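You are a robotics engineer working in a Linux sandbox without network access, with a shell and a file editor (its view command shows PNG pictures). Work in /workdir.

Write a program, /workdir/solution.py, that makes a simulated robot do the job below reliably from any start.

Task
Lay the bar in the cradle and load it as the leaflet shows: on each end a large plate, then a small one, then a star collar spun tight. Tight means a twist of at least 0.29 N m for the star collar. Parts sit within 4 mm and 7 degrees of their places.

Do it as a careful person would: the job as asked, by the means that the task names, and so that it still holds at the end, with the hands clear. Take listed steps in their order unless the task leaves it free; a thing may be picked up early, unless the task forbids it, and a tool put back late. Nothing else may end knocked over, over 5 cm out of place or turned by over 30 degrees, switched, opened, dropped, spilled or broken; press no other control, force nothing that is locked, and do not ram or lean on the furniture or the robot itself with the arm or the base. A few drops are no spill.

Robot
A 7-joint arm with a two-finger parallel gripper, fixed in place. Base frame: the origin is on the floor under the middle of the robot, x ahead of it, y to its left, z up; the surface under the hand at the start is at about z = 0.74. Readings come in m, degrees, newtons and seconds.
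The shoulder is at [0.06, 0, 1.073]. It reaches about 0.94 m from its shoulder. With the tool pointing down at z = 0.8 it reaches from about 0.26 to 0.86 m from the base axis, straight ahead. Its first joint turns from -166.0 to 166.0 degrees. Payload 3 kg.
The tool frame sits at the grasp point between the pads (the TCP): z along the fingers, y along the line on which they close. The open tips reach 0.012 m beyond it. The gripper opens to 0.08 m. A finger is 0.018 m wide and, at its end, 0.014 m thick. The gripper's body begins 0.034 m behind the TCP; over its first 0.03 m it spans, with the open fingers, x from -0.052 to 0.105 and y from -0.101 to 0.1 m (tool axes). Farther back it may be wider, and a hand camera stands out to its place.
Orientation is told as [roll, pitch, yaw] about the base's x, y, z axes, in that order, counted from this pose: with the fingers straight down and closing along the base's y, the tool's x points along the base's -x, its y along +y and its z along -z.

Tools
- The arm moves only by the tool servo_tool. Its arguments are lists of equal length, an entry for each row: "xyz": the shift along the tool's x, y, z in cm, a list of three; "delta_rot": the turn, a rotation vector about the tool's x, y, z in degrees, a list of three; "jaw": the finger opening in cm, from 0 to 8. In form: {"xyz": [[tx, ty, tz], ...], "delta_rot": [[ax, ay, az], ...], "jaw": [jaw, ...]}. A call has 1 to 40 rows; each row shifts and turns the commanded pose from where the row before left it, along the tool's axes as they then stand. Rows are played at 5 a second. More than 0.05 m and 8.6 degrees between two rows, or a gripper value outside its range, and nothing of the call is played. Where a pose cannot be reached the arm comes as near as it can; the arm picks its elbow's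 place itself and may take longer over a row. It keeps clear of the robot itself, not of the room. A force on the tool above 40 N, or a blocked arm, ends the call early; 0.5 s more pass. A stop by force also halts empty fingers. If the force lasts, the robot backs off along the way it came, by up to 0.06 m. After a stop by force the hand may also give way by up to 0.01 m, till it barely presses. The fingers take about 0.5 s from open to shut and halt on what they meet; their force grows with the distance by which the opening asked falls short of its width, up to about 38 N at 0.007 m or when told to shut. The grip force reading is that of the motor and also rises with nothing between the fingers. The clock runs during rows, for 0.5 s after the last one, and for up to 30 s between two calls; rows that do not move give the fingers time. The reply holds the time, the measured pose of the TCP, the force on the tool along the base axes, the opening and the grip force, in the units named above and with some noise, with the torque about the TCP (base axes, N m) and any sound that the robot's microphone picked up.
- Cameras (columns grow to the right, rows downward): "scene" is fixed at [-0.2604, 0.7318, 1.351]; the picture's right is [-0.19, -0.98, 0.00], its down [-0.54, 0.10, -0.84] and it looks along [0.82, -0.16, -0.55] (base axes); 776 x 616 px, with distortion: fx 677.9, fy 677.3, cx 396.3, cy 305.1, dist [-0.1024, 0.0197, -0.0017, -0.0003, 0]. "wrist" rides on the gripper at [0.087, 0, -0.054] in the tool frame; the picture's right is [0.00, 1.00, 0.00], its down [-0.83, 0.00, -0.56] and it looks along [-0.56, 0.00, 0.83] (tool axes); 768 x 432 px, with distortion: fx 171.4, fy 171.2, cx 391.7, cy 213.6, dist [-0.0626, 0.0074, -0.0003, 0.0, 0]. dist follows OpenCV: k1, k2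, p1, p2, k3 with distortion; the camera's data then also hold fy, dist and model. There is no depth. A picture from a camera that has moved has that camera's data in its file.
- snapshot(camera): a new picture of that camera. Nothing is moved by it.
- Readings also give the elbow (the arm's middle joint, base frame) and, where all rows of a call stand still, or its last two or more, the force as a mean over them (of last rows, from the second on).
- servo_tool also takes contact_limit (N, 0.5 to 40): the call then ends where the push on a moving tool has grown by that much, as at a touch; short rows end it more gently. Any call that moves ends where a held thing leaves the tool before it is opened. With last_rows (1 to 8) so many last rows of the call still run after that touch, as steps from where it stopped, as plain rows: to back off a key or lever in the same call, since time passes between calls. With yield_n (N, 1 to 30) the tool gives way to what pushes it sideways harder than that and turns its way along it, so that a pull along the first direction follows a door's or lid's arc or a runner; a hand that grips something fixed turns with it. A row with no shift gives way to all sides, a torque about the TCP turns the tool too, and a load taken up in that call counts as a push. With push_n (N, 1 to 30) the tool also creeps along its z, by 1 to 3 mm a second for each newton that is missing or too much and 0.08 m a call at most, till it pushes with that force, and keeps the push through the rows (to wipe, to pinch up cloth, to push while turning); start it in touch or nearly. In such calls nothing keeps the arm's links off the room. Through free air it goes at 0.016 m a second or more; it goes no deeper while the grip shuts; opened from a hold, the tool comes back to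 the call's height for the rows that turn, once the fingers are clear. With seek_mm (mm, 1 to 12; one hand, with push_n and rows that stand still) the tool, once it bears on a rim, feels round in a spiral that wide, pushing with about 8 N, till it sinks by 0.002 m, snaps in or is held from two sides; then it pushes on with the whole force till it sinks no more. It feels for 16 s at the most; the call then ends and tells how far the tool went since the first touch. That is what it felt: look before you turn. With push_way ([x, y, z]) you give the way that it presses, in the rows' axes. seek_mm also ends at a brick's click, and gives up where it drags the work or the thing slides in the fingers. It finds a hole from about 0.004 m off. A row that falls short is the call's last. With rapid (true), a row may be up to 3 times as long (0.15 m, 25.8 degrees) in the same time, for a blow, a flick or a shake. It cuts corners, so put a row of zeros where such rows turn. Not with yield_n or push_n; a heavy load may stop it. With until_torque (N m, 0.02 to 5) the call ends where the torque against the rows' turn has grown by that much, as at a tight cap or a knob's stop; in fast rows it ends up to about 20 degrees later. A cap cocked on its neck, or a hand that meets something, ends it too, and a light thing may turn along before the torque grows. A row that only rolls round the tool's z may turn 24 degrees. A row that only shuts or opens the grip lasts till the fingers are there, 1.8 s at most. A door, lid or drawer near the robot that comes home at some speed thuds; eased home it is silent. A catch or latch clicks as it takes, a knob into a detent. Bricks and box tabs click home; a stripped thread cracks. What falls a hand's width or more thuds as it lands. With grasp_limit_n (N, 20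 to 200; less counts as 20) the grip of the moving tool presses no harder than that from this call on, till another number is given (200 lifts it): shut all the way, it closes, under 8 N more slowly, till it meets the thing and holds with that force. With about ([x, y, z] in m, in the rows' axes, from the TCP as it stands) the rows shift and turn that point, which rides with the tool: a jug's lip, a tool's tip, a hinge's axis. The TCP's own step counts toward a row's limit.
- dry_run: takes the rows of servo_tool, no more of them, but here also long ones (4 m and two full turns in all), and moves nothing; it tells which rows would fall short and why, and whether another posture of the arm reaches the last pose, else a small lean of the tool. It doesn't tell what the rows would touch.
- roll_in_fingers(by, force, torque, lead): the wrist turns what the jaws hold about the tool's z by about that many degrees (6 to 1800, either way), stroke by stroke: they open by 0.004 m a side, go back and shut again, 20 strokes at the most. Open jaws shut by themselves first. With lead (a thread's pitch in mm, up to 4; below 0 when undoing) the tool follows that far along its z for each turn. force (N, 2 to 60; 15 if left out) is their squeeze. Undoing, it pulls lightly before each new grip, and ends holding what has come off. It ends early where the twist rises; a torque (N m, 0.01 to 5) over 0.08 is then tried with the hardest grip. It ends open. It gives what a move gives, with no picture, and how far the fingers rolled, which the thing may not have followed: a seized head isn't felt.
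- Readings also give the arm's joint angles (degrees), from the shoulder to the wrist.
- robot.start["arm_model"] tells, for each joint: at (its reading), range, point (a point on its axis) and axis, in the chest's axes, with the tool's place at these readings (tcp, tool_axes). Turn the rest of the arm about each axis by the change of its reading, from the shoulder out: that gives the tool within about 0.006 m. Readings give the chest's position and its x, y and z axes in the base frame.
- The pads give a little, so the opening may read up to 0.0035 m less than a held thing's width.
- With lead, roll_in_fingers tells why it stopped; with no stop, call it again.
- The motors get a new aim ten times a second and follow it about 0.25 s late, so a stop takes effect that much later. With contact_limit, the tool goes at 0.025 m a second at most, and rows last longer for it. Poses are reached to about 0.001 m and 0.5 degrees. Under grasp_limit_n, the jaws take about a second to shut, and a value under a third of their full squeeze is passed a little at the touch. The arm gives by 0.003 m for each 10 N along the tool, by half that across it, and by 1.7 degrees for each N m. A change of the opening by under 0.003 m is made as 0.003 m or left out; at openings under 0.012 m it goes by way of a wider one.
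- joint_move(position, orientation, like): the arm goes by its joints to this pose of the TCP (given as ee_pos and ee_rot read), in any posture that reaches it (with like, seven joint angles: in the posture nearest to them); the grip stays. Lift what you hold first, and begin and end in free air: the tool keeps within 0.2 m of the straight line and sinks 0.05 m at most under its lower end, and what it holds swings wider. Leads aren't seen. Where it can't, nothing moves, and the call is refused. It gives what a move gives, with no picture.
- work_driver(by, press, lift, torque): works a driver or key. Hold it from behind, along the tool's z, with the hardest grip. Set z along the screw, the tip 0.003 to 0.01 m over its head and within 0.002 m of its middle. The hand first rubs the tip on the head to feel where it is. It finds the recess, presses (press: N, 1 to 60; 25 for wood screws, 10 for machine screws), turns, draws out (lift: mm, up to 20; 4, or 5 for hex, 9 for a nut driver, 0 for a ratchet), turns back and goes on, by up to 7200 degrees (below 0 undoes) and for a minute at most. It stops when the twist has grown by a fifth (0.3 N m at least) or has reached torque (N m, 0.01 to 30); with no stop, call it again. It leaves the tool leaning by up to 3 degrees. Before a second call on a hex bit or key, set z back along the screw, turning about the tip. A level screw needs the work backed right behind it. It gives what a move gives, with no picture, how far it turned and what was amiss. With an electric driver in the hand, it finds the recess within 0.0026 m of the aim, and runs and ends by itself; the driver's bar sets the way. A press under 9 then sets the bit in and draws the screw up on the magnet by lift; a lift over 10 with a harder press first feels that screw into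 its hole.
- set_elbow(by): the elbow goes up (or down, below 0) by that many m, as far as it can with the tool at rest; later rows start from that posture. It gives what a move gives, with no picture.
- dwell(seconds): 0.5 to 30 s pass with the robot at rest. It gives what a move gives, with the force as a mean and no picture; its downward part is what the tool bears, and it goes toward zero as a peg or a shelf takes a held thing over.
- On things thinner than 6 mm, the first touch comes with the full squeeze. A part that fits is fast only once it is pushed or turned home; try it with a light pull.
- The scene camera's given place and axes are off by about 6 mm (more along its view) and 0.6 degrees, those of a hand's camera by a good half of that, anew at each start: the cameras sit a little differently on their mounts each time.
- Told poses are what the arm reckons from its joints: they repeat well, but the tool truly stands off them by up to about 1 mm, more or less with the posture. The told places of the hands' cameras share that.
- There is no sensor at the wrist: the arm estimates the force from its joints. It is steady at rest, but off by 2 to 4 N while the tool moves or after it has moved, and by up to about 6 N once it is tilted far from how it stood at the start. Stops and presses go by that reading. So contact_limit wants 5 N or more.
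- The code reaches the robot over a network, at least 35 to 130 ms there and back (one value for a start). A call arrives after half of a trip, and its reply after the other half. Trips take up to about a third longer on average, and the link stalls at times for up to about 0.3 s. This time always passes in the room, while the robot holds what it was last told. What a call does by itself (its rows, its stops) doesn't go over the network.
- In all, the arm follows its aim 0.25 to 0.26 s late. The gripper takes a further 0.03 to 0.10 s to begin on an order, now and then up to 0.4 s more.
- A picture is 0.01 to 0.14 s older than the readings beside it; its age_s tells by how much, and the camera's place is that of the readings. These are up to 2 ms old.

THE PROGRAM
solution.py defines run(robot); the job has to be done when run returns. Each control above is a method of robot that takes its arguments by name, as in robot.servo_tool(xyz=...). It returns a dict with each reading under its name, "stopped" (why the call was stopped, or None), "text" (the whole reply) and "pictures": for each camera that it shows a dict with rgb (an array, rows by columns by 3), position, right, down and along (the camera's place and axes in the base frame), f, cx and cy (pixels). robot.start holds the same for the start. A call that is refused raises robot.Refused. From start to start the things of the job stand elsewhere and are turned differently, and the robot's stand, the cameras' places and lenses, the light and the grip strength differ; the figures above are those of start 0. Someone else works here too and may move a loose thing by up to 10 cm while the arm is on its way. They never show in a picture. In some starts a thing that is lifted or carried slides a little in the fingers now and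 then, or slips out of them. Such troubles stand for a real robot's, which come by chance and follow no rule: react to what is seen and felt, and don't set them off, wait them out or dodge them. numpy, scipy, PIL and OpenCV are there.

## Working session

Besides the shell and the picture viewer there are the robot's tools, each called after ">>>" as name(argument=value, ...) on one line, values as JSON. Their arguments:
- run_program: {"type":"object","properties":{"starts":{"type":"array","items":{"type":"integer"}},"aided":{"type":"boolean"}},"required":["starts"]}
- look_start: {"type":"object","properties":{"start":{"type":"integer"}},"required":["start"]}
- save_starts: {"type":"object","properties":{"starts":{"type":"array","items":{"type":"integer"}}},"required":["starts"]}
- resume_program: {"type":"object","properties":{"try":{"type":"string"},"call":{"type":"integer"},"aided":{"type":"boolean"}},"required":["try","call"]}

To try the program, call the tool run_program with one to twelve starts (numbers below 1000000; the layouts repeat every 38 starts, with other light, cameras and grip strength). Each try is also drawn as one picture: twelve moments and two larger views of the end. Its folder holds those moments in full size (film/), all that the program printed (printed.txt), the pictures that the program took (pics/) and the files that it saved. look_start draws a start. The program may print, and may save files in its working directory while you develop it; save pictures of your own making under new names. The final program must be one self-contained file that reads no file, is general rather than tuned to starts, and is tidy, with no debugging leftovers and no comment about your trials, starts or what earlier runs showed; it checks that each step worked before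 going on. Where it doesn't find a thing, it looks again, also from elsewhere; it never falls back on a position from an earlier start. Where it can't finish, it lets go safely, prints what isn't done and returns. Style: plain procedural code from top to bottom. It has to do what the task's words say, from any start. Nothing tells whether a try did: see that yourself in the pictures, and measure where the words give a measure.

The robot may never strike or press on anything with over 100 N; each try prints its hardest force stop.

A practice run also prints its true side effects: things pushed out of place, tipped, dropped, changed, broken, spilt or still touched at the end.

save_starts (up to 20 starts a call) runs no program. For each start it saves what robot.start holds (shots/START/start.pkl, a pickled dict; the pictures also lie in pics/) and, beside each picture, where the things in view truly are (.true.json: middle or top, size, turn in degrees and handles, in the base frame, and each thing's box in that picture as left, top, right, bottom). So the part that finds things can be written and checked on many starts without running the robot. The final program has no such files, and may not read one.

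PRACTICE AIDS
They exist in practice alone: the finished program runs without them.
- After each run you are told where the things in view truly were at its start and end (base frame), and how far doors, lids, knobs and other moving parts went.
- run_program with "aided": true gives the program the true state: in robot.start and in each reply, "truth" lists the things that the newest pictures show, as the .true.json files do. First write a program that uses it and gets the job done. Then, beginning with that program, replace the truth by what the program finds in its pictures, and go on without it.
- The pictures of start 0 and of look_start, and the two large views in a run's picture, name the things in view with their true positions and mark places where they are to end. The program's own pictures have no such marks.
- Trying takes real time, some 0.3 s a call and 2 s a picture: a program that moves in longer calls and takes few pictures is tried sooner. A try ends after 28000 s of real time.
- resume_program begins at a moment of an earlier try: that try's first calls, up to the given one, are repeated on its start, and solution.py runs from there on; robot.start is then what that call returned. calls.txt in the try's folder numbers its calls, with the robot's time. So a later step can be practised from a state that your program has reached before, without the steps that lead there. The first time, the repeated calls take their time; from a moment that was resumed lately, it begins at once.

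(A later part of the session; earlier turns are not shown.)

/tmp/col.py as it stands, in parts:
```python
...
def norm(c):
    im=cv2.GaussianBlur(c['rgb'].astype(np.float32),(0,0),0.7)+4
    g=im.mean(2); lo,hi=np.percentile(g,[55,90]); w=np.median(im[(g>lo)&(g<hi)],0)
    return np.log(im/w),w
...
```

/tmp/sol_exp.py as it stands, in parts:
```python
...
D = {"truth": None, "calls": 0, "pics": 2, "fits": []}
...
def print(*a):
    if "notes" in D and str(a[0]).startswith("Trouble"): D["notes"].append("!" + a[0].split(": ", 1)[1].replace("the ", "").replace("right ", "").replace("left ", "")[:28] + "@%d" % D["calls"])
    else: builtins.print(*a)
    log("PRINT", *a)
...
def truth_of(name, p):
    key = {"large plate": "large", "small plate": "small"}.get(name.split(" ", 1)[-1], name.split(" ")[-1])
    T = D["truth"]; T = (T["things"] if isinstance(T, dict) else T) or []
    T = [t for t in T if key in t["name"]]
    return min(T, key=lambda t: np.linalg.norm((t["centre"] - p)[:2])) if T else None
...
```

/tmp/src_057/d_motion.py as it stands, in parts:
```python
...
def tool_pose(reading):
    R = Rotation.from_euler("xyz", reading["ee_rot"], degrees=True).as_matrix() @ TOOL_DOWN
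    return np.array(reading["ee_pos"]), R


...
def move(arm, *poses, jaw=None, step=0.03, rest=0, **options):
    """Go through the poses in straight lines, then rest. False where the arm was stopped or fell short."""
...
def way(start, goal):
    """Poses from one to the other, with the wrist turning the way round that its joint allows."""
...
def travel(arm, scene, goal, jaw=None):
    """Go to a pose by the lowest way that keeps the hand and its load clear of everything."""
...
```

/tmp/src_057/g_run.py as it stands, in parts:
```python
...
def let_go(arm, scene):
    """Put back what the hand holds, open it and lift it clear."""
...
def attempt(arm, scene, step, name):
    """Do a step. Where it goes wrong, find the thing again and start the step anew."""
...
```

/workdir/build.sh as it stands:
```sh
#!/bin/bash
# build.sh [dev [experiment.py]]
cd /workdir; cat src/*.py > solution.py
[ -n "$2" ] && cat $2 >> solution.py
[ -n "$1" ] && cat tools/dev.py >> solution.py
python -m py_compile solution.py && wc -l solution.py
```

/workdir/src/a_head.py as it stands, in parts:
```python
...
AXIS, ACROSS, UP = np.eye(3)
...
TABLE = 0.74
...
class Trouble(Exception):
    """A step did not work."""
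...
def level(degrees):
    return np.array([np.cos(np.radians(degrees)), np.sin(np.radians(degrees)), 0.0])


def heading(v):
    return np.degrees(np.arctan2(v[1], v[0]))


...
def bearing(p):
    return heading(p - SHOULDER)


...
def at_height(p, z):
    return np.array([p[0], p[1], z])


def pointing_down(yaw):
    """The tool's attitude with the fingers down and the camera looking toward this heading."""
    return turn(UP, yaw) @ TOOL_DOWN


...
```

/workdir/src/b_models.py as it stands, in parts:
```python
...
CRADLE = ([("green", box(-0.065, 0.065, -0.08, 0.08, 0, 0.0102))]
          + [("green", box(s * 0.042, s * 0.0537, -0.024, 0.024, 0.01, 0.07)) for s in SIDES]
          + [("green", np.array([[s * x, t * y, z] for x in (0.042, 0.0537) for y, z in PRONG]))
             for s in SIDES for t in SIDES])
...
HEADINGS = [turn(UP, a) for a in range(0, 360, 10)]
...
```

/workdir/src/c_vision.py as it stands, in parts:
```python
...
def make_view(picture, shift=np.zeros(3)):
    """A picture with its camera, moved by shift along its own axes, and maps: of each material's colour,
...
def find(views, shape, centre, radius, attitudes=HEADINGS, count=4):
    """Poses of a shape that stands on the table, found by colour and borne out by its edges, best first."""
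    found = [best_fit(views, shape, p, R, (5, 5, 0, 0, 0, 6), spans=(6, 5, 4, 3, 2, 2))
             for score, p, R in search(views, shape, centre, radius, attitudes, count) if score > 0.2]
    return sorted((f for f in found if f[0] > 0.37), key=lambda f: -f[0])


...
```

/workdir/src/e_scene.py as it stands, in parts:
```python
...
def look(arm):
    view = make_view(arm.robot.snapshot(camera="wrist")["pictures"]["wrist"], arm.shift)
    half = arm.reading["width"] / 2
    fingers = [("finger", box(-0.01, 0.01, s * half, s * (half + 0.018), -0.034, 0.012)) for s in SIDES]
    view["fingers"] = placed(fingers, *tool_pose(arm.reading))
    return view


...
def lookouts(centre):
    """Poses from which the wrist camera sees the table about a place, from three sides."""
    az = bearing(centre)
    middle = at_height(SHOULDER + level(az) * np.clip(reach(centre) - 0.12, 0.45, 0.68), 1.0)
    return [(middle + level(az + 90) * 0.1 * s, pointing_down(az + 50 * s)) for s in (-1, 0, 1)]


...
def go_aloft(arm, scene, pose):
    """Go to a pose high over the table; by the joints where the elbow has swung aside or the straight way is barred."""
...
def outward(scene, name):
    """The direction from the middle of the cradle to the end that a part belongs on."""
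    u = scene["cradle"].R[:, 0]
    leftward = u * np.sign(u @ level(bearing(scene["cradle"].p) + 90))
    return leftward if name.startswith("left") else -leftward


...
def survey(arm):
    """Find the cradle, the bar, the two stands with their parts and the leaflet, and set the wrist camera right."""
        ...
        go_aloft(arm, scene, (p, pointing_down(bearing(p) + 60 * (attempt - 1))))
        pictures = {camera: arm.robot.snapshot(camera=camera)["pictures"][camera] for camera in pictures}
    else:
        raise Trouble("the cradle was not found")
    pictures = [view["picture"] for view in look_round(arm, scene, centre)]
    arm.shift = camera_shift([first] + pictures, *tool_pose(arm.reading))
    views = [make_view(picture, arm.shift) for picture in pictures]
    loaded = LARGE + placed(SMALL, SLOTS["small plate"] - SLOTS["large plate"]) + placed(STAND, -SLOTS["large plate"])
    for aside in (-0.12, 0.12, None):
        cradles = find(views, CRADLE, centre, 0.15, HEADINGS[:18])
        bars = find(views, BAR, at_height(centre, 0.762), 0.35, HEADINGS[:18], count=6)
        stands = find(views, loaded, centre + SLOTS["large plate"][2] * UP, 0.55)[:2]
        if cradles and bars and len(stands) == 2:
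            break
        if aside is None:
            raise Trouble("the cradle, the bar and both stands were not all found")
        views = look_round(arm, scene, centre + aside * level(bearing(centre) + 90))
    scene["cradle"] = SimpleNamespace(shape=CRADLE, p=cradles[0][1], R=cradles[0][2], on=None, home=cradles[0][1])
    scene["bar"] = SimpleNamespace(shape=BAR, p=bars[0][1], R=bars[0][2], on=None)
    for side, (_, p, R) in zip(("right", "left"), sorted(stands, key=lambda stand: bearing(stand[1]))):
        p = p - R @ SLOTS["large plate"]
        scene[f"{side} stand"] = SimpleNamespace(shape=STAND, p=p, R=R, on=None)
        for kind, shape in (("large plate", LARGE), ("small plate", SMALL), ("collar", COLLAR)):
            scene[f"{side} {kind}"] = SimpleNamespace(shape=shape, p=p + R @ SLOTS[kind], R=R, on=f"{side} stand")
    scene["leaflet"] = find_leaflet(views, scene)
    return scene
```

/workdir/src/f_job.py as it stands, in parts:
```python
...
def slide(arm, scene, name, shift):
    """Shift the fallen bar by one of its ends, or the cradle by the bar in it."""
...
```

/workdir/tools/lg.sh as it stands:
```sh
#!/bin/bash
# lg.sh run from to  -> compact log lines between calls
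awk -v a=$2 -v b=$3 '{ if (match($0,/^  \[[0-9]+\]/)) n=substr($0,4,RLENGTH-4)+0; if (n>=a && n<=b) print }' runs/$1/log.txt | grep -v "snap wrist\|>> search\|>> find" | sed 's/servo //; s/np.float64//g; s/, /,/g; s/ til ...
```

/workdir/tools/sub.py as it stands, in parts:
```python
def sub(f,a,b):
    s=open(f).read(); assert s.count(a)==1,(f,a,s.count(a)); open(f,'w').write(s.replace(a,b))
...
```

```bash
cd /workdir && python - <<'E'
exec(open('tools/sub.py').read())
sub('src/e_scene.py','    for aside in (-0.12, 0.12, None):\n','    for aside in (0, -0.12, 0.12, None):\n')
sub('src/e_scene.py','''            raise Trouble("the cradle, the bar and both stands were not all found")
''','''            raise Trouble("the cradle, the bar and both stands were not all found")
        cradles = cradles or find(views, CRADLE, centre, 0.7, HEADINGS[:18], count=8)
        centre = cradles[0][1] if cradles else centre
''')
E
cat > tools/exp_front.py <<'E'

_search = search
def search(views, shape, centre, radius, *a, **k):
    r = _search(views, shape, centre, radius, *a, **k)
    if radius == 0.8 and r[1][0] > 0.38:
        D["notes"].append("wrongpick%.0f" % (100 * np.linalg.norm(r[0][1] - r[1][1]))); return r[1:]
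    return r
def seats(arm, scene):
    travel(arm, scene, (at_height(scene["bar"].p - 0.03 * level(bearing(scene["bar"].p)), 0.97), pointing_down(heading(outward(scene, "left")) - 90)))
    look(arm); b = truth_of("bar", scene["bar"].p)["centre"]; out = []
    for n in scene:
        if n.endswith("plate") and scene[n].on == "cradle":
            t = truth_of(n, scene[n].p); out.append("%.0f" % (1e3 * (np.array(t["centre"]) - b) @ outward(scene, n)) if t else "?")
    D["notes"].append("seats " + ",".join(out))
def experiment(robot):
    arm = SimpleNamespace(robot=robot, reading=robot.start, aim=tool_pose(robot.start), jaw=0.08,
                          shift=np.zeros(3), hold=None, taken=None, misses=[])
    D["notes"] = ["q3 %.0f" % robot.start["joint angles"][2]]
    try:
        scene = survey(arm); D["notes"].append("survey@%d q3 %.0f" % (D["calls"], arm.reading["joint angles"][2]))
        attempt(arm, scene, lay_bar, "bar")
        for kind in ("large plate", "small plate"):
            for side in ("right", "left"): attempt(arm, scene, load_plate, f"{side} {kind}")
            seats(arm, scene)
        for s in (1, -1):
            try: slide(arm, scene, "cradle", 0.03 * s * level(bearing(scene["cradle"].p))); D["notes"].append("slid")
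            except Trouble as t: D["notes"].append(str(t)); let_go(arm, scene)
        seats(arm, scene)
    finally: builtins.print("; ".join(D["notes"]))
E
./build.sh dev tools/exp_front.py
```

```text
1429 solution.py
```

>>> run_program(starts=[123,200,203,204,206,214,216,217,119,66,120,12], aided=true)

```text
start 123: the program ran to its end; ended at 5 s after 2 calls; force stops 0; side effects: none; picture: runs/060_start123/film.png
truly, at the start (base frame, m): dumbbell cradle middle [0.332, 0.671, 0.788], turned 86.0 degrees; dumbbell bar middle [0.213, 0.564, 0.762], turned -139.0 degrees; large weight plate middle [0.13, 0.752, 0.794], turned 81.0 degrees; small weight plate middle [0.079, 0.763, 0.784], turned -99.0 degrees; large weight plate middle [0.442, 0.375, 0.794], turned -146.0 degrees; small weight plate middle [0.469, 0.331, 0.784], turned 34.0 degrees; star collar middle [0.028, 0.769, 0.772], turned 165.0 degrees; star collar middle [0.499, 0.288, 0.772], turned -63.0 degrees
truly, at the end (base frame, m): dumbbell cradle middle [0.332, 0.671, 0.788], turned 86.0 degrees; dumbbell bar middle [0.213, 0.564, 0.762], turned -139.0 degrees; large weight plate middle [0.13, 0.752, 0.794], turned 81.0 degrees; small weight plate middle [0.079, 0.763, 0.784], turned -99.0 degrees; large weight plate middle [0.442, 0.375, 0.794], turned -146.0 degrees; small weight plate middle [0.469, 0.331, 0.784], turned 34.0 degrees; star collar middle [0.028, 0.769, 0.772], turned 165.0 degrees; star collar middle [0.499, 0.288, 0.772], turned -63.0 degrees
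q3 58
["joint angles"][2]))
  File "solution.py", line 1412, in g
    r = f(*a, **k)
  File "solution.py", line 749, in survey
    pictures = [view["picture"] for view in look_round(arm, scene, centre)]
                                            ~~~~~~~~~~^^^^^^^^^^^^^^^^^^^^
  File "solution.py", line 1412, in g
    r = f(*a, **k)
  File "solution.py", line 608, in look_round
    go_aloft(arm, scene, pose)
    ~~~~~~~~^^^^^^^^^^^^^^^^^^
  File "solution.py", line 601, in go_aloft
    travel(arm, scene, pose)
    ~~~~~~^^^^^^^^^^^^^^^^^^
  File "solution.py", line 534, in travel
    raise Trouble(arm.reading["stopped"] or "the place is out of reach")
<run_path>.Trouble: the place is out of reach

calls 1 real 6

start 200: the program ran to its end; ended at 283 s after 169 calls; force stops 1, the hardest at 40 N; side effects: none; picture: runs/060_start200/film.png
truly, at the start (base frame, m): dumbbell cradle middle [0.372, 0.761, 0.788], turned 75.0 degrees; dumbbell bar middle [0.309, 0.607, 0.762], turned -132.0 degrees; large weight plate middle [0.174, 0.73, 0.794], turned 44.0 degrees; small weight plate middle [0.14, 0.769, 0.784], turned -136.0 degrees; large weight plate middle [0.545, 0.546, 0.794], turned -128.0 degrees; small weight plate middle [0.585, 0.512, 0.784], turned 52.0 degrees; star collar middle [0.104, 0.806, 0.772], turned 127.0 degrees; star collar middle [0.626, 0.481, 0.772], turned -44.0 degrees
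truly, at the end (base frame, m): dumbbell cradle middle [0.359, 0.63, 0.788], turned 161.0 degrees; dumbbell bar middle [0.359, 0.63, 0.825], turned 71.0 degrees; large weight plate middle [0.295, 0.652, 0.824], turned 71.0 degrees; small weight plate middle [0.283, 0.655, 0.824], turned -109.0 degrees; large weight plate middle [0.423, 0.608, 0.824], turned 71.0 degrees; small weight plate middle [0.434, 0.604, 0.824], turned 71.0 degrees; star collar middle [0.104, 0.806, 0.772], turned -44.0 degrees; star collar middle [0.626, 0.481, 0.772], turned 125.0 degrees; plate stand middle [0.585, 0.513, 0.751], turned -38.0 degrees; plate stand middle [0.14, 0.769, 0.751], turned -46.0 degrees; leaflet middle [0.564, 0.867, 0.873], turned -45.0 degrees
q3 31; wrongpick22; survey@6 q3 17; seats 67,68; seats 67,80,67,80; slid; slid; seats 68,79,68,80
calls 169 real 481

start 203: the program ran to its end; ended at 287 s after 169 calls; force stops 2, the hardest at 40 N; side effects: none; picture: runs/060_start203/film.png
truly, at the start (base frame, m): dumbbell cradle middle [0.441, 0.583, 0.788], turned 36.0 degrees; dumbbell bar middle [0.324, 0.526, 0.762], turned -133.0 degrees; large weight plate middle [0.208, 0.658, 0.794], turned 32.0 degrees; small weight plate middle [0.182, 0.704, 0.784], turned -148.0 degrees; large weight plate middle [0.511, 0.372, 0.794], turned -128.0 degrees; small weight plate middle [0.55, 0.337, 0.784], turned 51.0 degrees; star collar middle [0.154, 0.748, 0.772], turned 115.0 degrees; star collar middle [0.591, 0.305, 0.772], turned -45.0 degrees
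truly, at the end (base frame, m): dumbbell cradle middle [0.414, 0.547, 0.788], turned -25.0 degrees; dumbbell bar middle [0.413, 0.547, 0.825], turned -115.0 degrees; large weight plate middle [0.351, 0.575, 0.824], turned -115.0 degrees; small weight plate middle [0.34, 0.581, 0.824], turned -115.0 degrees; large weight plate middle [0.474, 0.518, 0.824], turned -115.0 degrees; small weight plate middle [0.485, 0.513, 0.824], turned -115.0 degrees; star collar middle [0.154, 0.748, 0.772], turned -77.0 degrees; star collar middle [0.591, 0.305, 0.772], turned 140.0 degrees; plate stand middle [0.55, 0.338, 0.751], turned -38.0 degrees; leaflet middle [0.538, 0.808, 0.873], turned -44.0 degrees; plate stand middle [0.181, 0.704, 0.751], turned -58.0 degrees
q3 21; survey@6 q3 0; seats 68,67; seats 67,79,68,80; slid; slid; seats 68,80,68,81
calls 169 real 486

start 204: the program ran to its end; ended at 310 s after 162 calls; force stops 0; side effects: none; picture: runs/060_start204/film.png
truly, at the start (base frame, m): dumbbell cradle middle [0.412, 0.621, 0.788], turned 132.0 degrees; dumbbell bar middle [0.338, 0.471, 0.762], turned -139.0 degrees; large weight plate middle [0.219, 0.688, 0.794], turned 29.0 degrees; small weight plate middle [0.196, 0.735, 0.784], turned -151.0 degrees; large weight plate middle [0.52, 0.398, 0.794], turned -139.0 degrees; small weight plate middle [0.551, 0.357, 0.784], turned 41.0 degrees; star collar middle [0.17, 0.78, 0.772], turned 113.0 degrees; star collar middle [0.586, 0.318, 0.772], turned -56.0 degrees; plate stand middle [0.195, 0.734, 0.751], turned -61.0 degrees
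truly, at the end (base frame, m): dumbbell cradle middle [0.435, 0.567, 0.788], turned 143.0 degrees; dumbbell bar middle [0.435, 0.566, 0.825], turned -127.0 degrees; large weight plate middle [0.381, 0.606, 0.824], turned -127.0 degrees; small weight plate middle [0.371, 0.614, 0.824], turned -127.0 degrees; large weight plate middle [0.489, 0.525, 0.824], turned -127.0 degrees; small weight plate middle [0.499, 0.518, 0.824], turned -127.0 degrees; star collar middle [0.17, 0.779, 0.772], turned -61.0 degrees; star collar middle [0.586, 0.318, 0.772], turned 131.0 degrees; leaflet middle [0.614, 0.756, 0.873], turned -45.0 degrees; plate stand middle [0.552, 0.357, 0.751], turned -49.0 degrees; plate stand middle [0.196, 0.733, 0.751], turned -61.0 degrees
q3 23; wrongpick24; survey@12 q3 25; !large plate slipped out of f@63; [0.62 z53 t90 r0.71 e1]; seats 67,68; seats 67,80,68,79; slid; slid; seats 68,80,67,80
calls 162 real 521

start 206: the program ran to its end; ended at 272 s after 160 calls; force stops 2, the hardest at 40 N; side effects: none; picture: runs/060_start206/film.png
truly, at the start (base frame, m): dumbbell cradle middle [0.435, 0.607, 0.788], turned -155.0 degrees; dumbbell bar middle [0.372, 0.457, 0.762], turned -141.0 degrees; large weight plate middle [0.274, 0.779, 0.794], turned 66.0 degrees; small weight plate middle [0.228, 0.802, 0.784], turned -114.0 degrees; large weight plate middle [0.527, 0.369, 0.794], turned -123.0 degrees; small weight plate middle [0.569, 0.338, 0.784], turned 57.0 degrees; star collar middle [0.18, 0.822, 0.772], turned 150.0 degrees; star collar middle [0.613, 0.311, 0.772], turned -40.0 degrees
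truly, at the end (base frame, m): dumbbell cradle middle [0.407, 0.566, 0.788], turned 158.0 degrees; dumbbell bar middle [0.408, 0.565, 0.825], turned -112.0 degrees; large weight plate middle [0.345, 0.591, 0.824], turned -112.0 degrees; small weight plate middle [0.334, 0.596, 0.824], turned -112.0 degrees; large weight plate middle [0.47, 0.54, 0.824], turned -112.0 degrees; small weight plate middle [0.481, 0.535, 0.824], turned -112.0 degrees; star collar middle [0.181, 0.821, 0.772], turned -23.0 degrees; star collar middle [0.614, 0.31, 0.772], turned 147.0 degrees; leaflet middle [0.627, 0.734, 0.873], turned -45.0 degrees; plate stand middle [0.57, 0.338, 0.751], turned -33.0 degrees; plate stand middle [0.229, 0.8, 0.751], turned -24.0 degrees
q3 62; survey@6 q3 16; seats 68,67; seats 68,80,68,80; slid; slid; seats 67,79,68,80
calls 160 real 480

start 214: the program ran to its end; ended at 302 s after 174 calls; force stops 0; side effects: none; picture: runs/060_start214/film.png
truly, at the start (base frame, m): dumbbell cradle middle [0.489, 0.593, 0.788], turned 33.0 degrees; dumbbell bar middle [0.294, 0.54, 0.762], turned -123.0 degrees; large weight plate middle [0.167, 0.712, 0.794], turned 50.0 degrees; small weight plate middle [0.129, 0.748, 0.784], turned -130.0 degrees; large weight plate middle [0.518, 0.378, 0.794], turned -150.0 degrees; small weight plate middle [0.541, 0.332, 0.784], turned 29.0 degrees; star collar middle [0.088, 0.781, 0.772], turned 133.0 degrees; star collar middle [0.568, 0.287, 0.772], turned -67.0 degrees; plate stand middle [0.128, 0.747, 0.751], turned -40.0 degrees
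truly, at the end (base frame, m): dumbbell cradle middle [0.448, 0.558, 0.788], turned -20.0 degrees; dumbbell bar middle [0.448, 0.557, 0.825], turned -110.0 degrees; large weight plate middle [0.385, 0.581, 0.824], turned -110.0 degrees; small weight plate middle [0.374, 0.585, 0.824], turned -110.0 degrees; large weight plate middle [0.512, 0.534, 0.824], turned -110.0 degrees; small weight plate middle [0.524, 0.529, 0.824], turned -110.0 degrees; star collar middle [0.089, 0.779, 0.772], turned -40.0 degrees; star collar middle [0.568, 0.287, 0.772], turned 119.0 degrees; plate stand middle [0.542, 0.332, 0.751], turned -60.0 degrees; leaflet middle [0.579, 0.791, 0.873], turned -45.0 degrees; plate stand middle [0.13, 0.746, 0.751], turned -40.0 degrees
q3 63; wrongpick14; survey@6 q3 17; seats 68,67; !small plate slipped out of f@116; [0.55 z43 t90 r0.75 e2]; seats 68,80,67,79; slid; slid; seats 68,81,67,79
calls 174 real 511

start 216: the program ran to its end; ended at 312 s after 181 calls; force stops 0; side effects: none; picture: runs/060_start216/film.png
truly, at the start (base frame, m): dumbbell cradle middle [0.366, 0.549, 0.788], turned 11.0 degrees; dumbbell bar middle [0.247, 0.467, 0.762], turned -135.0 degrees; large weight plate middle [0.17, 0.745, 0.794], turned 60.0 degrees; small weight plate middle [0.127, 0.774, 0.784], turned -120.0 degrees; large weight plate middle [0.501, 0.376, 0.794], turned -135.0 degrees; small weight plate middle [0.536, 0.337, 0.784], turned 44.0 degrees; star collar middle [0.081, 0.799, 0.772], turned 143.0 degrees; star collar middle [0.573, 0.301, 0.772], turned -52.0 degrees
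truly, at the end (base frame, m): dumbbell cradle middle [0.352, 0.534, 0.788], turned -20.0 degrees; dumbbell bar middle [0.351, 0.534, 0.825], turned -110.0 degrees; large weight plate middle [0.287, 0.557, 0.824], turned -110.0 degrees; small weight plate middle [0.276, 0.561, 0.824], turned -110.0 degrees; large weight plate middle [0.414, 0.51, 0.824], turned -110.0 degrees; small weight plate middle [0.426, 0.506, 0.824], turned -110.0 degrees; star collar middle [0.08, 0.8, 0.772], turned -30.0 degrees; star collar middle [0.573, 0.301, 0.772], turned 120.0 degrees; leaflet middle [0.544, 0.685, 0.873], turned -45.0 degrees; plate stand middle [0.536, 0.338, 0.751], turned -46.0 degrees; plate stand middle [0.125, 0.774, 0.751], turned -30.0 degrees
q3 0; survey@6 q3 1; seats 67,67; seats 67,79,67,80; slid; slid; seats 67,80,68,80
calls 181 real 551

start 217: the program ran to its end; ended at 229 s after 133 calls; force stops 1, the hardest at 41 N; side effects: none; picture: runs/060_start217/film.png
truly, at the start (base frame, m): dumbbell cradle middle [0.453, 0.523, 0.788], turned -45.0 degrees; dumbbell bar middle [0.326, 0.447, 0.762], turned -139.0 degrees; large weight plate middle [0.224, 0.72, 0.794], turned 78.0 degrees; small weight plate middle [0.174, 0.734, 0.784], turned -102.0 degrees; large weight plate middle [0.609, 0.35, 0.794], turned -132.0 degrees; small weight plate middle [0.646, 0.313, 0.784], turned 48.0 degrees; star collar middle [0.123, 0.744, 0.772], turned 161.0 degrees; star collar middle [0.685, 0.279, 0.772], turned -49.0 degrees
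truly, at the end (base frame, m): dumbbell cradle middle [0.438, 0.501, 0.788], turned -36.0 degrees; dumbbell bar middle [0.439, 0.5, 0.825], turned -126.0 degrees; large weight plate middle [0.385, 0.54, 0.824], turned -126.0 degrees; small weight plate middle [0.375, 0.547, 0.824], turned -126.0 degrees; large weight plate middle [0.494, 0.46, 0.824], turned -126.0 degrees; small weight plate middle [0.504, 0.453, 0.824], turned 54.0 degrees; star collar middle [0.124, 0.744, 0.772], turned -12.0 degrees; star collar middle [0.685, 0.279, 0.772], turned 137.0 degrees; leaflet middle [0.666, 0.611, 0.873], turned -44.0 degrees; plate stand middle [0.647, 0.313, 0.751], turned -42.0 degrees; plate stand middle [0.174, 0.733, 0.751], turned -12.0 degrees
q3 52; survey@6 q3 24; seats 67,68; seats 68,80,67,80; slid; slid; seats 68,80,67,79
calls 133 real 403

start 119: the program ran to its end; ended at 235 s after 134 calls; force stops 1, the hardest at 40 N; side effects: none; picture: runs/060_start119/film.png
truly, at the start (base frame, m): dumbbell cradle middle [0.572, 0.568, 0.788], turned 170.0 degrees; dumbbell bar middle [0.402, 0.504, 0.762], turned -135.0 degrees; large weight plate middle [0.326, 0.751, 0.794], turned 26.0 degrees; small weight plate middle [0.306, 0.799, 0.784], turned -154.0 degrees; large weight plate middle [0.582, 0.32, 0.794], turned -132.0 degrees; small weight plate middle [0.618, 0.283, 0.784], turned 48.0 degrees; star collar middle [0.283, 0.846, 0.772], turned 109.0 degrees; star collar middle [0.658, 0.249, 0.772], turned -49.0 degrees; plate stand middle [0.619, 0.283, 0.751], turned -42.0 degrees
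truly, at the end (base frame, m): dumbbell cradle middle [0.505, 0.492, 0.788], turned 147.0 degrees; dumbbell bar middle [0.506, 0.491, 0.825], turned -123.0 degrees; large weight plate middle [0.449, 0.529, 0.824], turned 57.0 degrees; small weight plate middle [0.439, 0.536, 0.824], turned -123.0 degrees; large weight plate middle [0.562, 0.454, 0.824], turned -123.0 degrees; small weight plate middle [0.572, 0.447, 0.824], turned 57.0 degrees; star collar middle [0.297, 0.817, 0.772], turned -64.0 degrees; star collar middle [0.658, 0.248, 0.772], turned 137.0 degrees; plate stand middle [0.62, 0.283, 0.751], turned -42.0 degrees; leaflet middle [0.685, 0.756, 0.873], turned -45.0 degrees; plate stand middle [0.32, 0.77, 0.751], turned -64.0 degrees
q3 2; survey@6 q3 27; seats 68,68; seats 67,80,69,81; slid; slid; seats 67,79,69,81
calls 134 real 435

start 66: the program ran to its end; ended at 340 s after 190 calls; force stops 2, the hardest at 40 N; side effects: none; picture: runs/060_start66/film.png
truly, at the start (base frame, m): dumbbell cradle middle [0.39, 0.665, 0.788], turned -155.0 degrees; dumbbell bar middle [0.284, 0.543, 0.762], turned -131.0 degrees; large weight plate middle [0.142, 0.729, 0.794], turned 25.0 degrees; small weight plate middle [0.123, 0.778, 0.784], turned -155.0 degrees; large weight plate middle [0.514, 0.478, 0.794], turned -116.0 degrees; small weight plate middle [0.559, 0.452, 0.784], turned 63.0 degrees; star collar middle [0.101, 0.825, 0.772], turned 108.0 degrees; star collar middle [0.606, 0.43, 0.772], turned -33.0 degrees
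truly, at the end (base frame, m): dumbbell cradle middle [0.359, 0.6, 0.788], turned 170.0 degrees; dumbbell bar middle [0.358, 0.6, 0.825], turned -100.0 degrees; large weight plate middle [0.29, 0.612, 0.824], turned 80.0 degrees; small weight plate middle [0.278, 0.614, 0.824], turned -100.0 degrees; large weight plate middle [0.424, 0.588, 0.824], turned -100.0 degrees; small weight plate middle [0.436, 0.586, 0.824], turned -100.0 degrees; star collar middle [0.101, 0.824, 0.772], turned -60.0 degrees; star collar middle [0.606, 0.43, 0.772], turned 145.0 degrees; plate stand middle [0.56, 0.453, 0.751], turned -26.0 degrees; leaflet middle [0.58, 0.773, 0.873], turned -47.0 degrees; plate stand middle [0.122, 0.777, 0.751], turned -65.0 degrees
q3 29; wrongpick22; survey@12 q3 21; seats 68,72; seats 67,79,69,81; slid; slid; seats 67,79,69,81
calls 190 real 618

start 120: the program ran to its end; ended at 285 s after 178 calls; force stops 1, the hardest at 40 N; side effects: none; picture: runs/060_start120/film.png
truly, at the start (base frame, m): dumbbell cradle middle [0.463, 0.545, 0.788], turned -113.0 degrees; dumbbell bar middle [0.351, 0.419, 0.762], turned -136.0 degrees; large weight plate middle [0.219, 0.645, 0.794], turned 33.0 degrees; small weight plate middle [0.193, 0.691, 0.784], turned -148.0 degrees; large weight plate middle [0.541, 0.366, 0.794], turned -155.0 degrees; small weight plate middle [0.561, 0.318, 0.784], turned 25.0 degrees; star collar middle [0.164, 0.734, 0.772], turned 116.0 degrees; star collar middle [0.584, 0.271, 0.772], turned -72.0 degrees; plate stand middle [0.562, 0.318, 0.751], turned -65.0 degrees
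truly, at the end (base frame, m): dumbbell cradle middle [0.434, 0.512, 0.788], turned -33.0 degrees; dumbbell bar middle [0.435, 0.511, 0.825], turned -123.0 degrees; large weight plate middle [0.378, 0.547, 0.824], turned -123.0 degrees; small weight plate middle [0.367, 0.554, 0.824], turned -123.0 degrees; large weight plate middle [0.491, 0.474, 0.824], turned -123.0 degrees; small weight plate middle [0.502, 0.468, 0.824], turned -123.0 degrees; star collar middle [0.165, 0.734, 0.772], turned -58.0 degrees; star collar middle [0.584, 0.27, 0.772], turned 125.0 degrees; leaflet middle [0.579, 0.72, 0.873], turned -45.0 degrees; plate stand middle [0.562, 0.317, 0.751], turned -65.0 degrees; plate stand middle [0.192, 0.69, 0.751], turned -57.0 degrees
q3 0; survey@6 q3 25; seats 67,68; seats 68,80,68,80; slid; slid; seats 67,80,67,80
calls 178 real 486

start 12: the program ran to its end; ended at 279 s after 169 calls; force stops 1, the hardest at 40 N; side effects: none; picture: runs/060_start12/film.png
truly, at the start (base frame, m): dumbbell cradle middle [0.577, 0.543, 0.788], turned 73.0 degrees; dumbbell bar middle [0.445, 0.46, 0.762], turned -127.0 degrees; large weight plate middle [0.309, 0.642, 0.794], turned 38.0 degrees; small weight plate middle [0.28, 0.685, 0.784], turned -142.0 degrees; large weight plate middle [0.733, 0.314, 0.794], turned -115.0 degrees; small weight plate middle [0.779, 0.29, 0.784], turned 65.0 degrees; star collar middle [0.247, 0.725, 0.772], turned 121.0 degrees; plate stand middle [0.279, 0.684, 0.751], turned -52.0 degrees
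truly, at the end (base frame, m): dumbbell cradle middle [0.519, 0.478, 0.788], turned 139.0 degrees; dumbbell bar middle [0.52, 0.477, 0.825], turned -131.0 degrees; large weight plate middle [0.468, 0.521, 0.824], turned 49.0 degrees; small weight plate middle [0.459, 0.529, 0.824], turned -131.0 degrees; large weight plate middle [0.571, 0.433, 0.824], turned -131.0 degrees; small weight plate middle [0.58, 0.425, 0.824], turned -131.0 degrees; star collar middle [0.247, 0.725, 0.772], turned -51.0 degrees; star collar middle [0.827, 0.269, 0.772], turned 148.0 degrees; leaflet middle [0.764, 0.659, 0.873], turned -46.0 degrees; plate stand middle [0.279, 0.683, 0.751], turned -52.0 degrees; plate stand middle [0.779, 0.29, 0.751], turned -25.0 degrees
q3 2; survey@6 q3 9; seats 67,68; seats 67,79,67,80; slid; slid; seats 67,79,68,80
calls 169 real 461
```

```bash
cd /workdir && cat runs/060_start123/calls.txt; cat runs/060_start123/log.txt | cut -c1-300 | head -6; for r in runs/060_*; do grep "STOP" $r/log.txt | grep -v "as was asked\|left the tool" | sed "s/^/${r#runs/060_start}/; s/ p \[[^]]*\]//; s/ q \[[^]]*\]//" | cut -c1-150; done; grep -h "joint" runs/060_*/log.txt | cut -c1-220
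```

```text
1 4.8 s servo_tool
>> survey call 0
>> search 0.8 call 0
<< search [(np.float64(0.49), [0.346, 0.674, 0.74], 90), (np.float64(0.28), [0.628, 0.656, 0.74], 170), (np.float64(0.27), [0.508, 0.722, 0.74], 120), (np.float64(0.2), [-0.17, 0.662, 0.74], 160), (np.float64(0.11), [0.178, 0.758, 0.74], 110), (np.float64(0.1), [0.532, 0.452, 0.74], 100)]
>> look_round call 0
  [1] servo n24 j8.0 t5 p [-0.0712, 0.4005, 1.0661] [0.0, 0.3, 2.9] F [-2.0, 1.0, -1.2] w 0.08 0.0 q [17, -82, 63, 135, 65, 103, 54]  out of reach, approached as far as the arm can: row 5 (row 5: the arm would meet the robot's body; short by 0.009 m and 0.0 degrees)
PRINT ["joint angles"][2]))
119  [121] servo n5 j0.0 t214 [0.6, 13.8, 147.2] F [2.5, 0.9, 1.3] w 0.0276 39.1 STOP stopped in row 3: the force on the tool passed its limit at 40 N
12  [156] servo n5 j0.0 t259 [1.0, 14.4, 139.7] F [-3.1, -4.0, 3.6] w 0.0276 25.1 STOP stopped in row 3: the force on the tool passed its limit at 40 
120  [165] servo n5 j0.0 t264 [1.2, 13.9, 147.4] F [-4.1, -4.4, 1.2] w 0.0276 26.7 STOP stopped in row 3: the force on the tool passed its limit at 40
200  [156] servo n5 j0.0 t264 [1.3, 14.1, 162.4] F [-1.6, -3.4, 1.5] w 0.0275 35.3 STOP stopped in row 4: the force on the tool passed its limit at 40
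203  [30] servo n22 j8.0 t65 [0.6, -0.2, 87.8] F [1.1, 1.2, -0.1] w 0.08 0.0 STOP stopped in row 11: the force on the tool passed its limit at 40 N (t
203  [156] servo n5 j0.0 t266 [0.9, 13.9, 155.5] F [0.0, -0.5, 0.7] w 0.0275 23.0 STOP stopped in row 4: the force on the tool passed its limit at 40 
206  [21] servo n20 j8.0 t50 [0.6, 0.0, 83.2] F [0.4, 0.4, 1.1] w 0.08 0.1 STOP stopped in row 12: the force on the tool passed its limit at 40 N (the
206  [147] servo n5 j0.0 t250 [0.7, 13.9, 158.6] F [7.1, 8.5, 1.0] w 0.0276 23.0 STOP stopped in row 3: the force on the tool passed its limit at 40 N
217  [120] servo n5 j0.0 t209 [0.7, 13.9, 143.8] F [-2.3, -3.0, 1.8] w 0.0276 26.0 STOP stopped in row 5: the force on the tool passed its limit at 41
66  [27] servo n17 j8.0 t78 [0.9, -0.3, 74.1] F [-0.4, -0.4, -1.3] w 0.08 0.1 STOP stopped in row 16: the force on the tool passed its limit at 40 N (
66  [177] servo n5 j0.0 t318 [0.5, 13.8, 170.2] F [3.9, 10.5, -1.8] w 0.0276 21.7 STOP stopped in row 3: the force on the tool passed its limit at 40 
PRINT ["joint angles"][2]))
  [1] joint n0 j0.0 t5 p [0.4492, 0.4592, 1.0003] [0.3, 0.2, 9.3] F [2.0, 0.3, 1.0] w 0.08 0.1 q [52, 13, -3, 112, 1, 55, 40]  
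  [1] joint n0 j0.0 t5 p [0.5696, 0.461, 0.9999] [-0.1, -0.1, 0.4] F [1.5, 0.6, 0.8] w 0.08 0.0 q [45, 28, -3, 90, 1, 62, 41]  
  [1] joint n0 j0.0 t4 p [0.4659, 0.3683, 0.9996] [0.1, -0.1, 2.7] F [-1.5, -0.6, -0.2] w 0.0801 0.0 q [33, 5, 10, 124, -1, 51, 40]  
```

```bash
cd /workdir && a=$(grep ">> load_plate left large" runs/060_start66/log.txt | head -1 | awk '{print $NF}'); tools/lg.sh 060_start66 $((a+8)) $((a+22)) 175 | grep -v "^>>\|^<<\|CHOOSE" | sed 's/ q \[.*\]//'
```

```text
  [107] n11 j0.0 t205 p [0.2439,0.6406,0.8613] [-0.2,0.4,78.9] F [-1.8,0.6,-5.5] w 0.0129 22.4  
MEASURE#28 True 0.83 moved 1.9 left large plate err ax -1.4 lat 0.3 z -1.1 yaw 7.0
MEASURE#29 True 0.46 moved 2.2 cradle err ax -0.0 lat -3.9 z 0.0 yaw -0.3; bar err ax 2.0 lat -3.5 z -0.5 yaw -0.3
  [109] n2 j0.0 t207 p [0.2433,0.636,0.8633] [-0.2,-0.2,79.9] F [-1.4,1.4,-6.2] w 0.0129 21.8  
  [110] n2 j0.0 t208 p [0.2427,0.6351,0.8633] [0.0,0.1,79.6] F [-1.3,0.7,-5.9] w 0.0129 21.8  
  [111] n7 j0.0 t210 p [0.2567,0.6331,0.8637] [0.6,0.0,79.8] F [-8.8,1.3,-5.1] w 0.0129 22.1  
  [112] n5 j0.0 t212 p [0.2427,0.635,0.8635] [0.0,0.1,79.6] F [-0.5,-0.7,-4.9] w 0.0129 22.5  
  [113] n4 j0.0 t214 p [0.2428,0.6353,0.8627] [0.0,0.1,79.5] F [-0.4,-0.8,-4.9] w 0.0129 21.6  
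MEASURE#30 True 0.84 moved 0.4 left large plate err ax -2.2 lat 0.3 z -2.1 yaw -0.4
MEASURE#31 True 0.47 moved 4.2 cradle err ax -4.1 lat -4.1 z 0.0 yaw -0.8; bar err ax -5.3 lat -3.3 z -0.5 yaw -0.8
  [115] n2 j0.0 t216 p [0.2389,0.6371,0.8639] [-0.3,-0.3,79.0] F [-0.5,-0.7,-4.9] w 0.0129 21.9  
  [116] n2 j0.0 t217 p [0.2388,0.637,0.863] [-0.7,0.1,79.0] F [-0.9,-0.2,-5.3] w 0.0129 21.9  
  [117] n7 j0.0 t219 p [0.2557,0.6338,0.8639] [0.1,0.2,79.1] F [-0.7,-0.1,-6.2] w 0.0129 22.3  
  [118] n12 j0.0 t222 p [0.2985,0.6263,0.8635] [0.1,0.2,79.1] F [-3.1,0.3,-5.3] w 0.0129 22.2  
  [119] n1 j0.0 t222 p [0.2984,0.6264,0.8635] [0.1,0.2,79.1] F [-2.9,0.3,-5.5] w 0.0129 22.2  
  [120] n2 j2.0 t224 p [0.2984,0.6267,0.8642] [0.3,0.4,79.1] F [-1.5,-0.1,-1.1] w 0.0199 0.0  
  [121] n3 j2.0 t225 p [0.2993,0.6262,0.9153] [0.3,0.3,79.1] F [-0.2,-0.7,-1.4] w 0.0199 0.1  
```

```bash
cd /workdir && cat > /tmp/exp.py <<'E'

def experiment(robot):
    arm = SimpleNamespace(robot=robot, reading=robot.start, aim=tool_pose(robot.start), jaw=0.08)
    P = builtins.print
    P([np.round(j["range"]).tolist() for j in robot.start["arm_model"]["joints"]] if isinstance(robot.start["arm_model"], dict) and "joints" in robot.start["arm_model"] else str(robot.start["arm_model"])[:600])
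    def jm(p, yaw, like):
        try:
            kw = dict(like=like) if like else {}
            arm.reading = robot.joint_move(position=list(map(float, p)), orientation=[0, 0, float(yaw)], **kw); arm.aim = tool_pose(arm.reading)
            P("ok", np.round(p, 2), yaw, np.round(arm.reading["joint angles"])); return True
        except robot.Refused as e: P("refused", np.round(p, 2), round(yaw), like and np.round(like), str(e)[:260])
    goal = lookouts(np.array([0.346, 0.674, 0.74])); az = bearing(goal[0][0])
    p = arm.aim[0]; b = bearing(p)
    (jm(goal[0][0], 17, [az, 10, 0, 120, 0, 55, az - 17]) or jm(goal[1][0], 67, [67, 10, 0, 120, 0, 55, 0])
     or jm(p, 0, [b, -20, 0, 140, 0, 55, b]) or jm(goal[0][0], 17, None))
E
./build.sh dev /tmp/exp.py
```

```text
1415 solution.py
```

>>> run_program(starts=[123], aided=true)

```text
start 123: the program ran to its end; ended at 0 s after 4 calls; force stops 0; side effects: none; picture: runs/061_start123/film.png
truly, at the start (base frame, m): dumbbell cradle middle [0.332, 0.671, 0.788], turned 86.0 degrees; dumbbell bar middle [0.213, 0.564, 0.762], turned -139.0 degrees; large weight plate middle [0.13, 0.752, 0.794], turned 81.0 degrees; small weight plate middle [0.079, 0.763, 0.784], turned -99.0 degrees; large weight plate middle [0.442, 0.375, 0.794], turned -146.0 degrees; small weight plate middle [0.469, 0.331, 0.784], turned 34.0 degrees; star collar middle [0.028, 0.769, 0.772], turned 165.0 degrees; star collar middle [0.499, 0.288, 0.772], turned -63.0 degrees
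truly, at the end (base frame, m): dumbbell cradle middle [0.332, 0.671, 0.788], turned 86.0 degrees; dumbbell bar middle [0.213, 0.564, 0.762], turned -139.0 degrees; large weight plate middle [0.13, 0.752, 0.794], turned 81.0 degrees; small weight plate middle [0.079, 0.763, 0.784], turned -99.0 degrees; large weight plate middle [0.442, 0.375, 0.794], turned -146.0 degrees; small weight plate middle [0.469, 0.331, 0.784], turned 34.0 degrees; star collar middle [0.028, 0.769, 0.772], turned 165.0 degrees; star collar middle [0.499, 0.288, 0.772], turned -63.0 degrees
{'at': [54.12, -40.05, 58.42, 135.5, 35.21, 71.98, 93.02], 'range': [[-164.0, 164.0], [-99.0, 99.0], [-164.0, 164.0], [6.0, 174.0], [-164.0, 164.0], [-33.0, 179.0], [-209.0, 119.0]], 'point': [[0.06, 0.0, 0.0], [0.06, 0.0, 0.0], [-0.0592, -0.1647, 0.2419], [-0.0967, -0.0968, 0.2697], [-0.1646, 0.2862, 0.2148], [-0.1646, 0.2862, 0.2148], [-0.1692, 0.374, 0.1078]], 'axis': [[0.0, 0.0, 1.0], [-0.8102, 0.5861, 0.0], [-0.3772, -0.5213, 0.7655], [-0.8065, -0.2214, -0.5482], [-0.0501, 0.9495, -0.3098], [-0.9986, -0.0526, 0.0001], [-0.0001, -0.0005, -1.0]], 'slides': [False, False, False, False, False
refused [0.39 0.52 1.  ] 17 [ 58.  10.   0. 120.   0.  55.  41.] it found no way there; nothing moved
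refused [0.3  0.56 1.  ] 67 [ 67  10   0 120   0  55   0] it found no way there; nothing moved
refused [-0.17  0.37  1.08] 0 [121. -20.   0. 140.   0.  55. 121.] it found no way there; nothing moved
refused [0.39 0.52 1.  ] 17 None it found no way there; nothing moved
calls 0 real 9
```

```bash
cd /workdir && cat > /tmp/exp.py <<'E'

def experiment(robot):
    arm = SimpleNamespace(robot=robot, reading=robot.start, aim=tool_pose(robot.start), jaw=0.08)
    def P(s): builtins.print(s, np.round(arm.reading["joint angles"]).astype(int), np.round(arm.reading["elbow"], 2), "REACH" * ("out of reach" in arm.reading["text"]), end="; ")
    P("start"); p = arm.aim[0]
    try:
        travel(arm, {}, (p, pointing_down(bearing(p) - 30))); P("turned")
        arm.reading = robot.set_elbow(by=0.3); P("elbow")
        c = search([make_view(x) for x in robot.start["pictures"].values()], CRADLE, np.array([0.4, 0.2, TABLE]), 0.8, HEADINGS[:18], count=6)[0][1]
        travel(arm, {}, lookouts(c)[0]); P("there")
    except Trouble as t: P(str(t))
E
./build.sh dev /tmp/exp.py
```

```text
1411 solution.py
```

>>> run_program(starts=[123,206,214], aided=true)

```text
start 123: the program ran to its end; ended at 10 s after 3 calls; force stops 0; side effects: none; picture: runs/062_start123/film.png
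truly, at the start (base frame, m): dumbbell cradle middle [0.332, 0.671, 0.788], turned 86.0 degrees; dumbbell bar middle [0.213, 0.564, 0.762], turned -139.0 degrees; large weight plate middle [0.13, 0.752, 0.794], turned 81.0 degrees; small weight plate middle [0.079, 0.763, 0.784], turned -99.0 degrees; large weight plate middle [0.442, 0.375, 0.794], turned -146.0 degrees; small weight plate middle [0.469, 0.331, 0.784], turned 34.0 degrees; star collar middle [0.028, 0.769, 0.772], turned 165.0 degrees; star collar middle [0.499, 0.288, 0.772], turned -63.0 degrees
truly, at the end (base frame, m): dumbbell cradle middle [0.332, 0.671, 0.788], turned 86.0 degrees; dumbbell bar middle [0.213, 0.564, 0.762], turned -139.0 degrees; large weight plate middle [0.13, 0.752, 0.794], turned 81.0 degrees; small weight plate middle [0.079, 0.763, 0.784], turned -99.0 degrees; large weight plate middle [0.442, 0.375, 0.794], turned -146.0 degrees; small weight plate middle [0.469, 0.331, 0.784], turned 34.0 degrees; star collar middle [0.028, 0.769, 0.772], turned 165.0 degrees; star collar middle [0.499, 0.288, 0.772], turned -63.0 degrees
start [ 54 -40  58 136  35  72  93] [-0.1  -0.1   1.34] ; turned [ 57 -38  57 136  33  70   3] [-0.08 -0.09  1.35] ; elbow [ 57 -38  57 136  33  70   3] [-0.08 -0.09  1.35] REACH; the place is out of reach [ 18 -82  63 136  64 102 -21] [-0.25 -0.02  1.16] REACH; calls 3 real 7

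start 206: the program ran to its end; ended at 12 s after 3 calls; force stops 0; side effects: none; picture: runs/062_start206/film.png
truly, at the start (base frame, m): dumbbell cradle middle [0.435, 0.607, 0.788], turned -155.0 degrees; dumbbell bar middle [0.372, 0.457, 0.762], turned -141.0 degrees; large weight plate middle [0.274, 0.779, 0.794], turned 66.0 degrees; small weight plate middle [0.228, 0.802, 0.784], turned -114.0 degrees; large weight plate middle [0.527, 0.369, 0.794], turned -123.0 degrees; small weight plate middle [0.569, 0.338, 0.784], turned 57.0 degrees; star collar middle [0.18, 0.822, 0.772], turned 150.0 degrees; star collar middle [0.613, 0.311, 0.772], turned -40.0 degrees
truly, at the end (base frame, m): dumbbell cradle middle [0.435, 0.607, 0.788], turned -155.0 degrees; dumbbell bar middle [0.372, 0.457, 0.762], turned -141.0 degrees; large weight plate middle [0.274, 0.779, 0.794], turned 66.0 degrees; small weight plate middle [0.228, 0.802, 0.784], turned -114.0 degrees; large weight plate middle [0.527, 0.369, 0.794], turned -123.0 degrees; small weight plate middle [0.569, 0.338, 0.784], turned 57.0 degrees; star collar middle [0.18, 0.822, 0.772], turned 150.0 degrees; star collar middle [0.613, 0.311, 0.772], turned -40.0 degrees; plate stand middle [0.569, 0.339, 0.751], turned -33.0 degrees; leaflet middle [0.627, 0.734, 0.873], turned -45.0 degrees
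start [ 39  -9  62 122   9  62  96] [0.   0.05 1.39] ; turned [ 46  -7  55 122   7  62  25] [0.02 0.05 1.39] ; elbow [ 46  -7  55 122   7  62  25] [0.02 0.05 1.39] REACH; there [ 23  15  28 112  -9  55  46] [0.18 0.1  1.36] ; calls 3 real 9

start 214: the program ran to its end; ended at 12 s after 3 calls; force stops 0; side effects: none; picture: runs/062_start214/film.png
truly, at the start (base frame, m): dumbbell cradle middle [0.489, 0.593, 0.788], turned 33.0 degrees; dumbbell bar middle [0.294, 0.54, 0.762], turned -123.0 degrees; large weight plate middle [0.167, 0.712, 0.794], turned 50.0 degrees; small weight plate middle [0.129, 0.748, 0.784], turned -130.0 degrees; large weight plate middle [0.518, 0.378, 0.794], turned -150.0 degrees; small weight plate middle [0.541, 0.332, 0.784], turned 29.0 degrees; star collar middle [0.088, 0.781, 0.772], turned 133.0 degrees; star collar middle [0.568, 0.287, 0.772], turned -67.0 degrees; plate stand middle [0.128, 0.747, 0.751], turned -40.0 degrees
truly, at the end (base frame, m): dumbbell cradle middle [0.489, 0.593, 0.788], turned 33.0 degrees; dumbbell bar middle [0.294, 0.54, 0.762], turned -123.0 degrees; large weight plate middle [0.167, 0.712, 0.794], turned 50.0 degrees; small weight plate middle [0.129, 0.748, 0.784], turned -130.0 degrees; large weight plate middle [0.518, 0.378, 0.794], turned -150.0 degrees; small weight plate middle [0.541, 0.332, 0.784], turned 29.0 degrees; star collar middle [0.088, 0.781, 0.772], turned 133.0 degrees; star collar middle [0.568, 0.287, 0.772], turned -67.0 degrees; plate stand middle [0.542, 0.332, 0.751], turned -61.0 degrees; leaflet middle [0.579, 0.791, 0.873], turned -45.0 degrees
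start [ 39 -13  63 133  14  54  93] [-0.01  0.04  1.39] ; turned [ 49 -10  53 133  10  53  23] [0.01 0.04 1.39] ; elbow [ 49 -10  53 133  10  53  23] [0.01 0.04 1.39] REACH; there [ 22  15  25 112  -8  55  46] [0.19 0.09 1.36] ; calls 3 real 10
```

```bash
cd /workdir && cat > /tmp/exp.py <<'E'

def experiment(robot):
    arm = SimpleNamespace(robot=robot, reading=robot.start, aim=tool_pose(robot.start), jaw=0.08)
    def P(s): builtins.print(s, np.round(arm.reading["joint angles"]).astype(int), np.round(arm.reading["elbow"], 2), "REACH" * ("out of reach" in arm.reading["text"]))
    P("start"); p, R = arm.aim; b = bearing(p); goal = lookouts(np.array([0.346, 0.674, 0.74]))[0]
    class Dry:
        def servo_tool(s, **k):
            s.text = robot.r.dry_run(**k)["text"]; return dict(stopped=None, text="")
    for label, via in [("straight", None), ("out5", (p + 0.05 * level(b), R)), ("out12", (p + 0.12 * level(b), R)), ("down", (p - 0.08 * UP, R)), ("up", (p + 0.1 * UP, R)), ("fwd", (p + 0.12 * level(b - 45), R))]:
        d = Dry(); a = SimpleNamespace(robot=d, aim=arm.aim, jaw=0.08)
        move(a, *(way(arm.aim, goal) if via is None else way(arm.aim, via) + way(via, goal)))
        builtins.print(label, d.text[:230].replace("\n", " "))
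    for by in (0.01, 0.03):
        arm.reading = robot.set_elbow(by=by); P("elbow %s" % by)
    move(arm, (p + 0.06 * level(b), R), rest=1); P("out6")
    move(arm, (p + 0.12 * level(b), R), rest=1); P("out12")
    try: go_aloft(arm, {}, goal); P("there")
    except Trouble as t: P(str(t))
E
./build.sh dev /tmp/exp.py
```

```text
1418 solution.py
```

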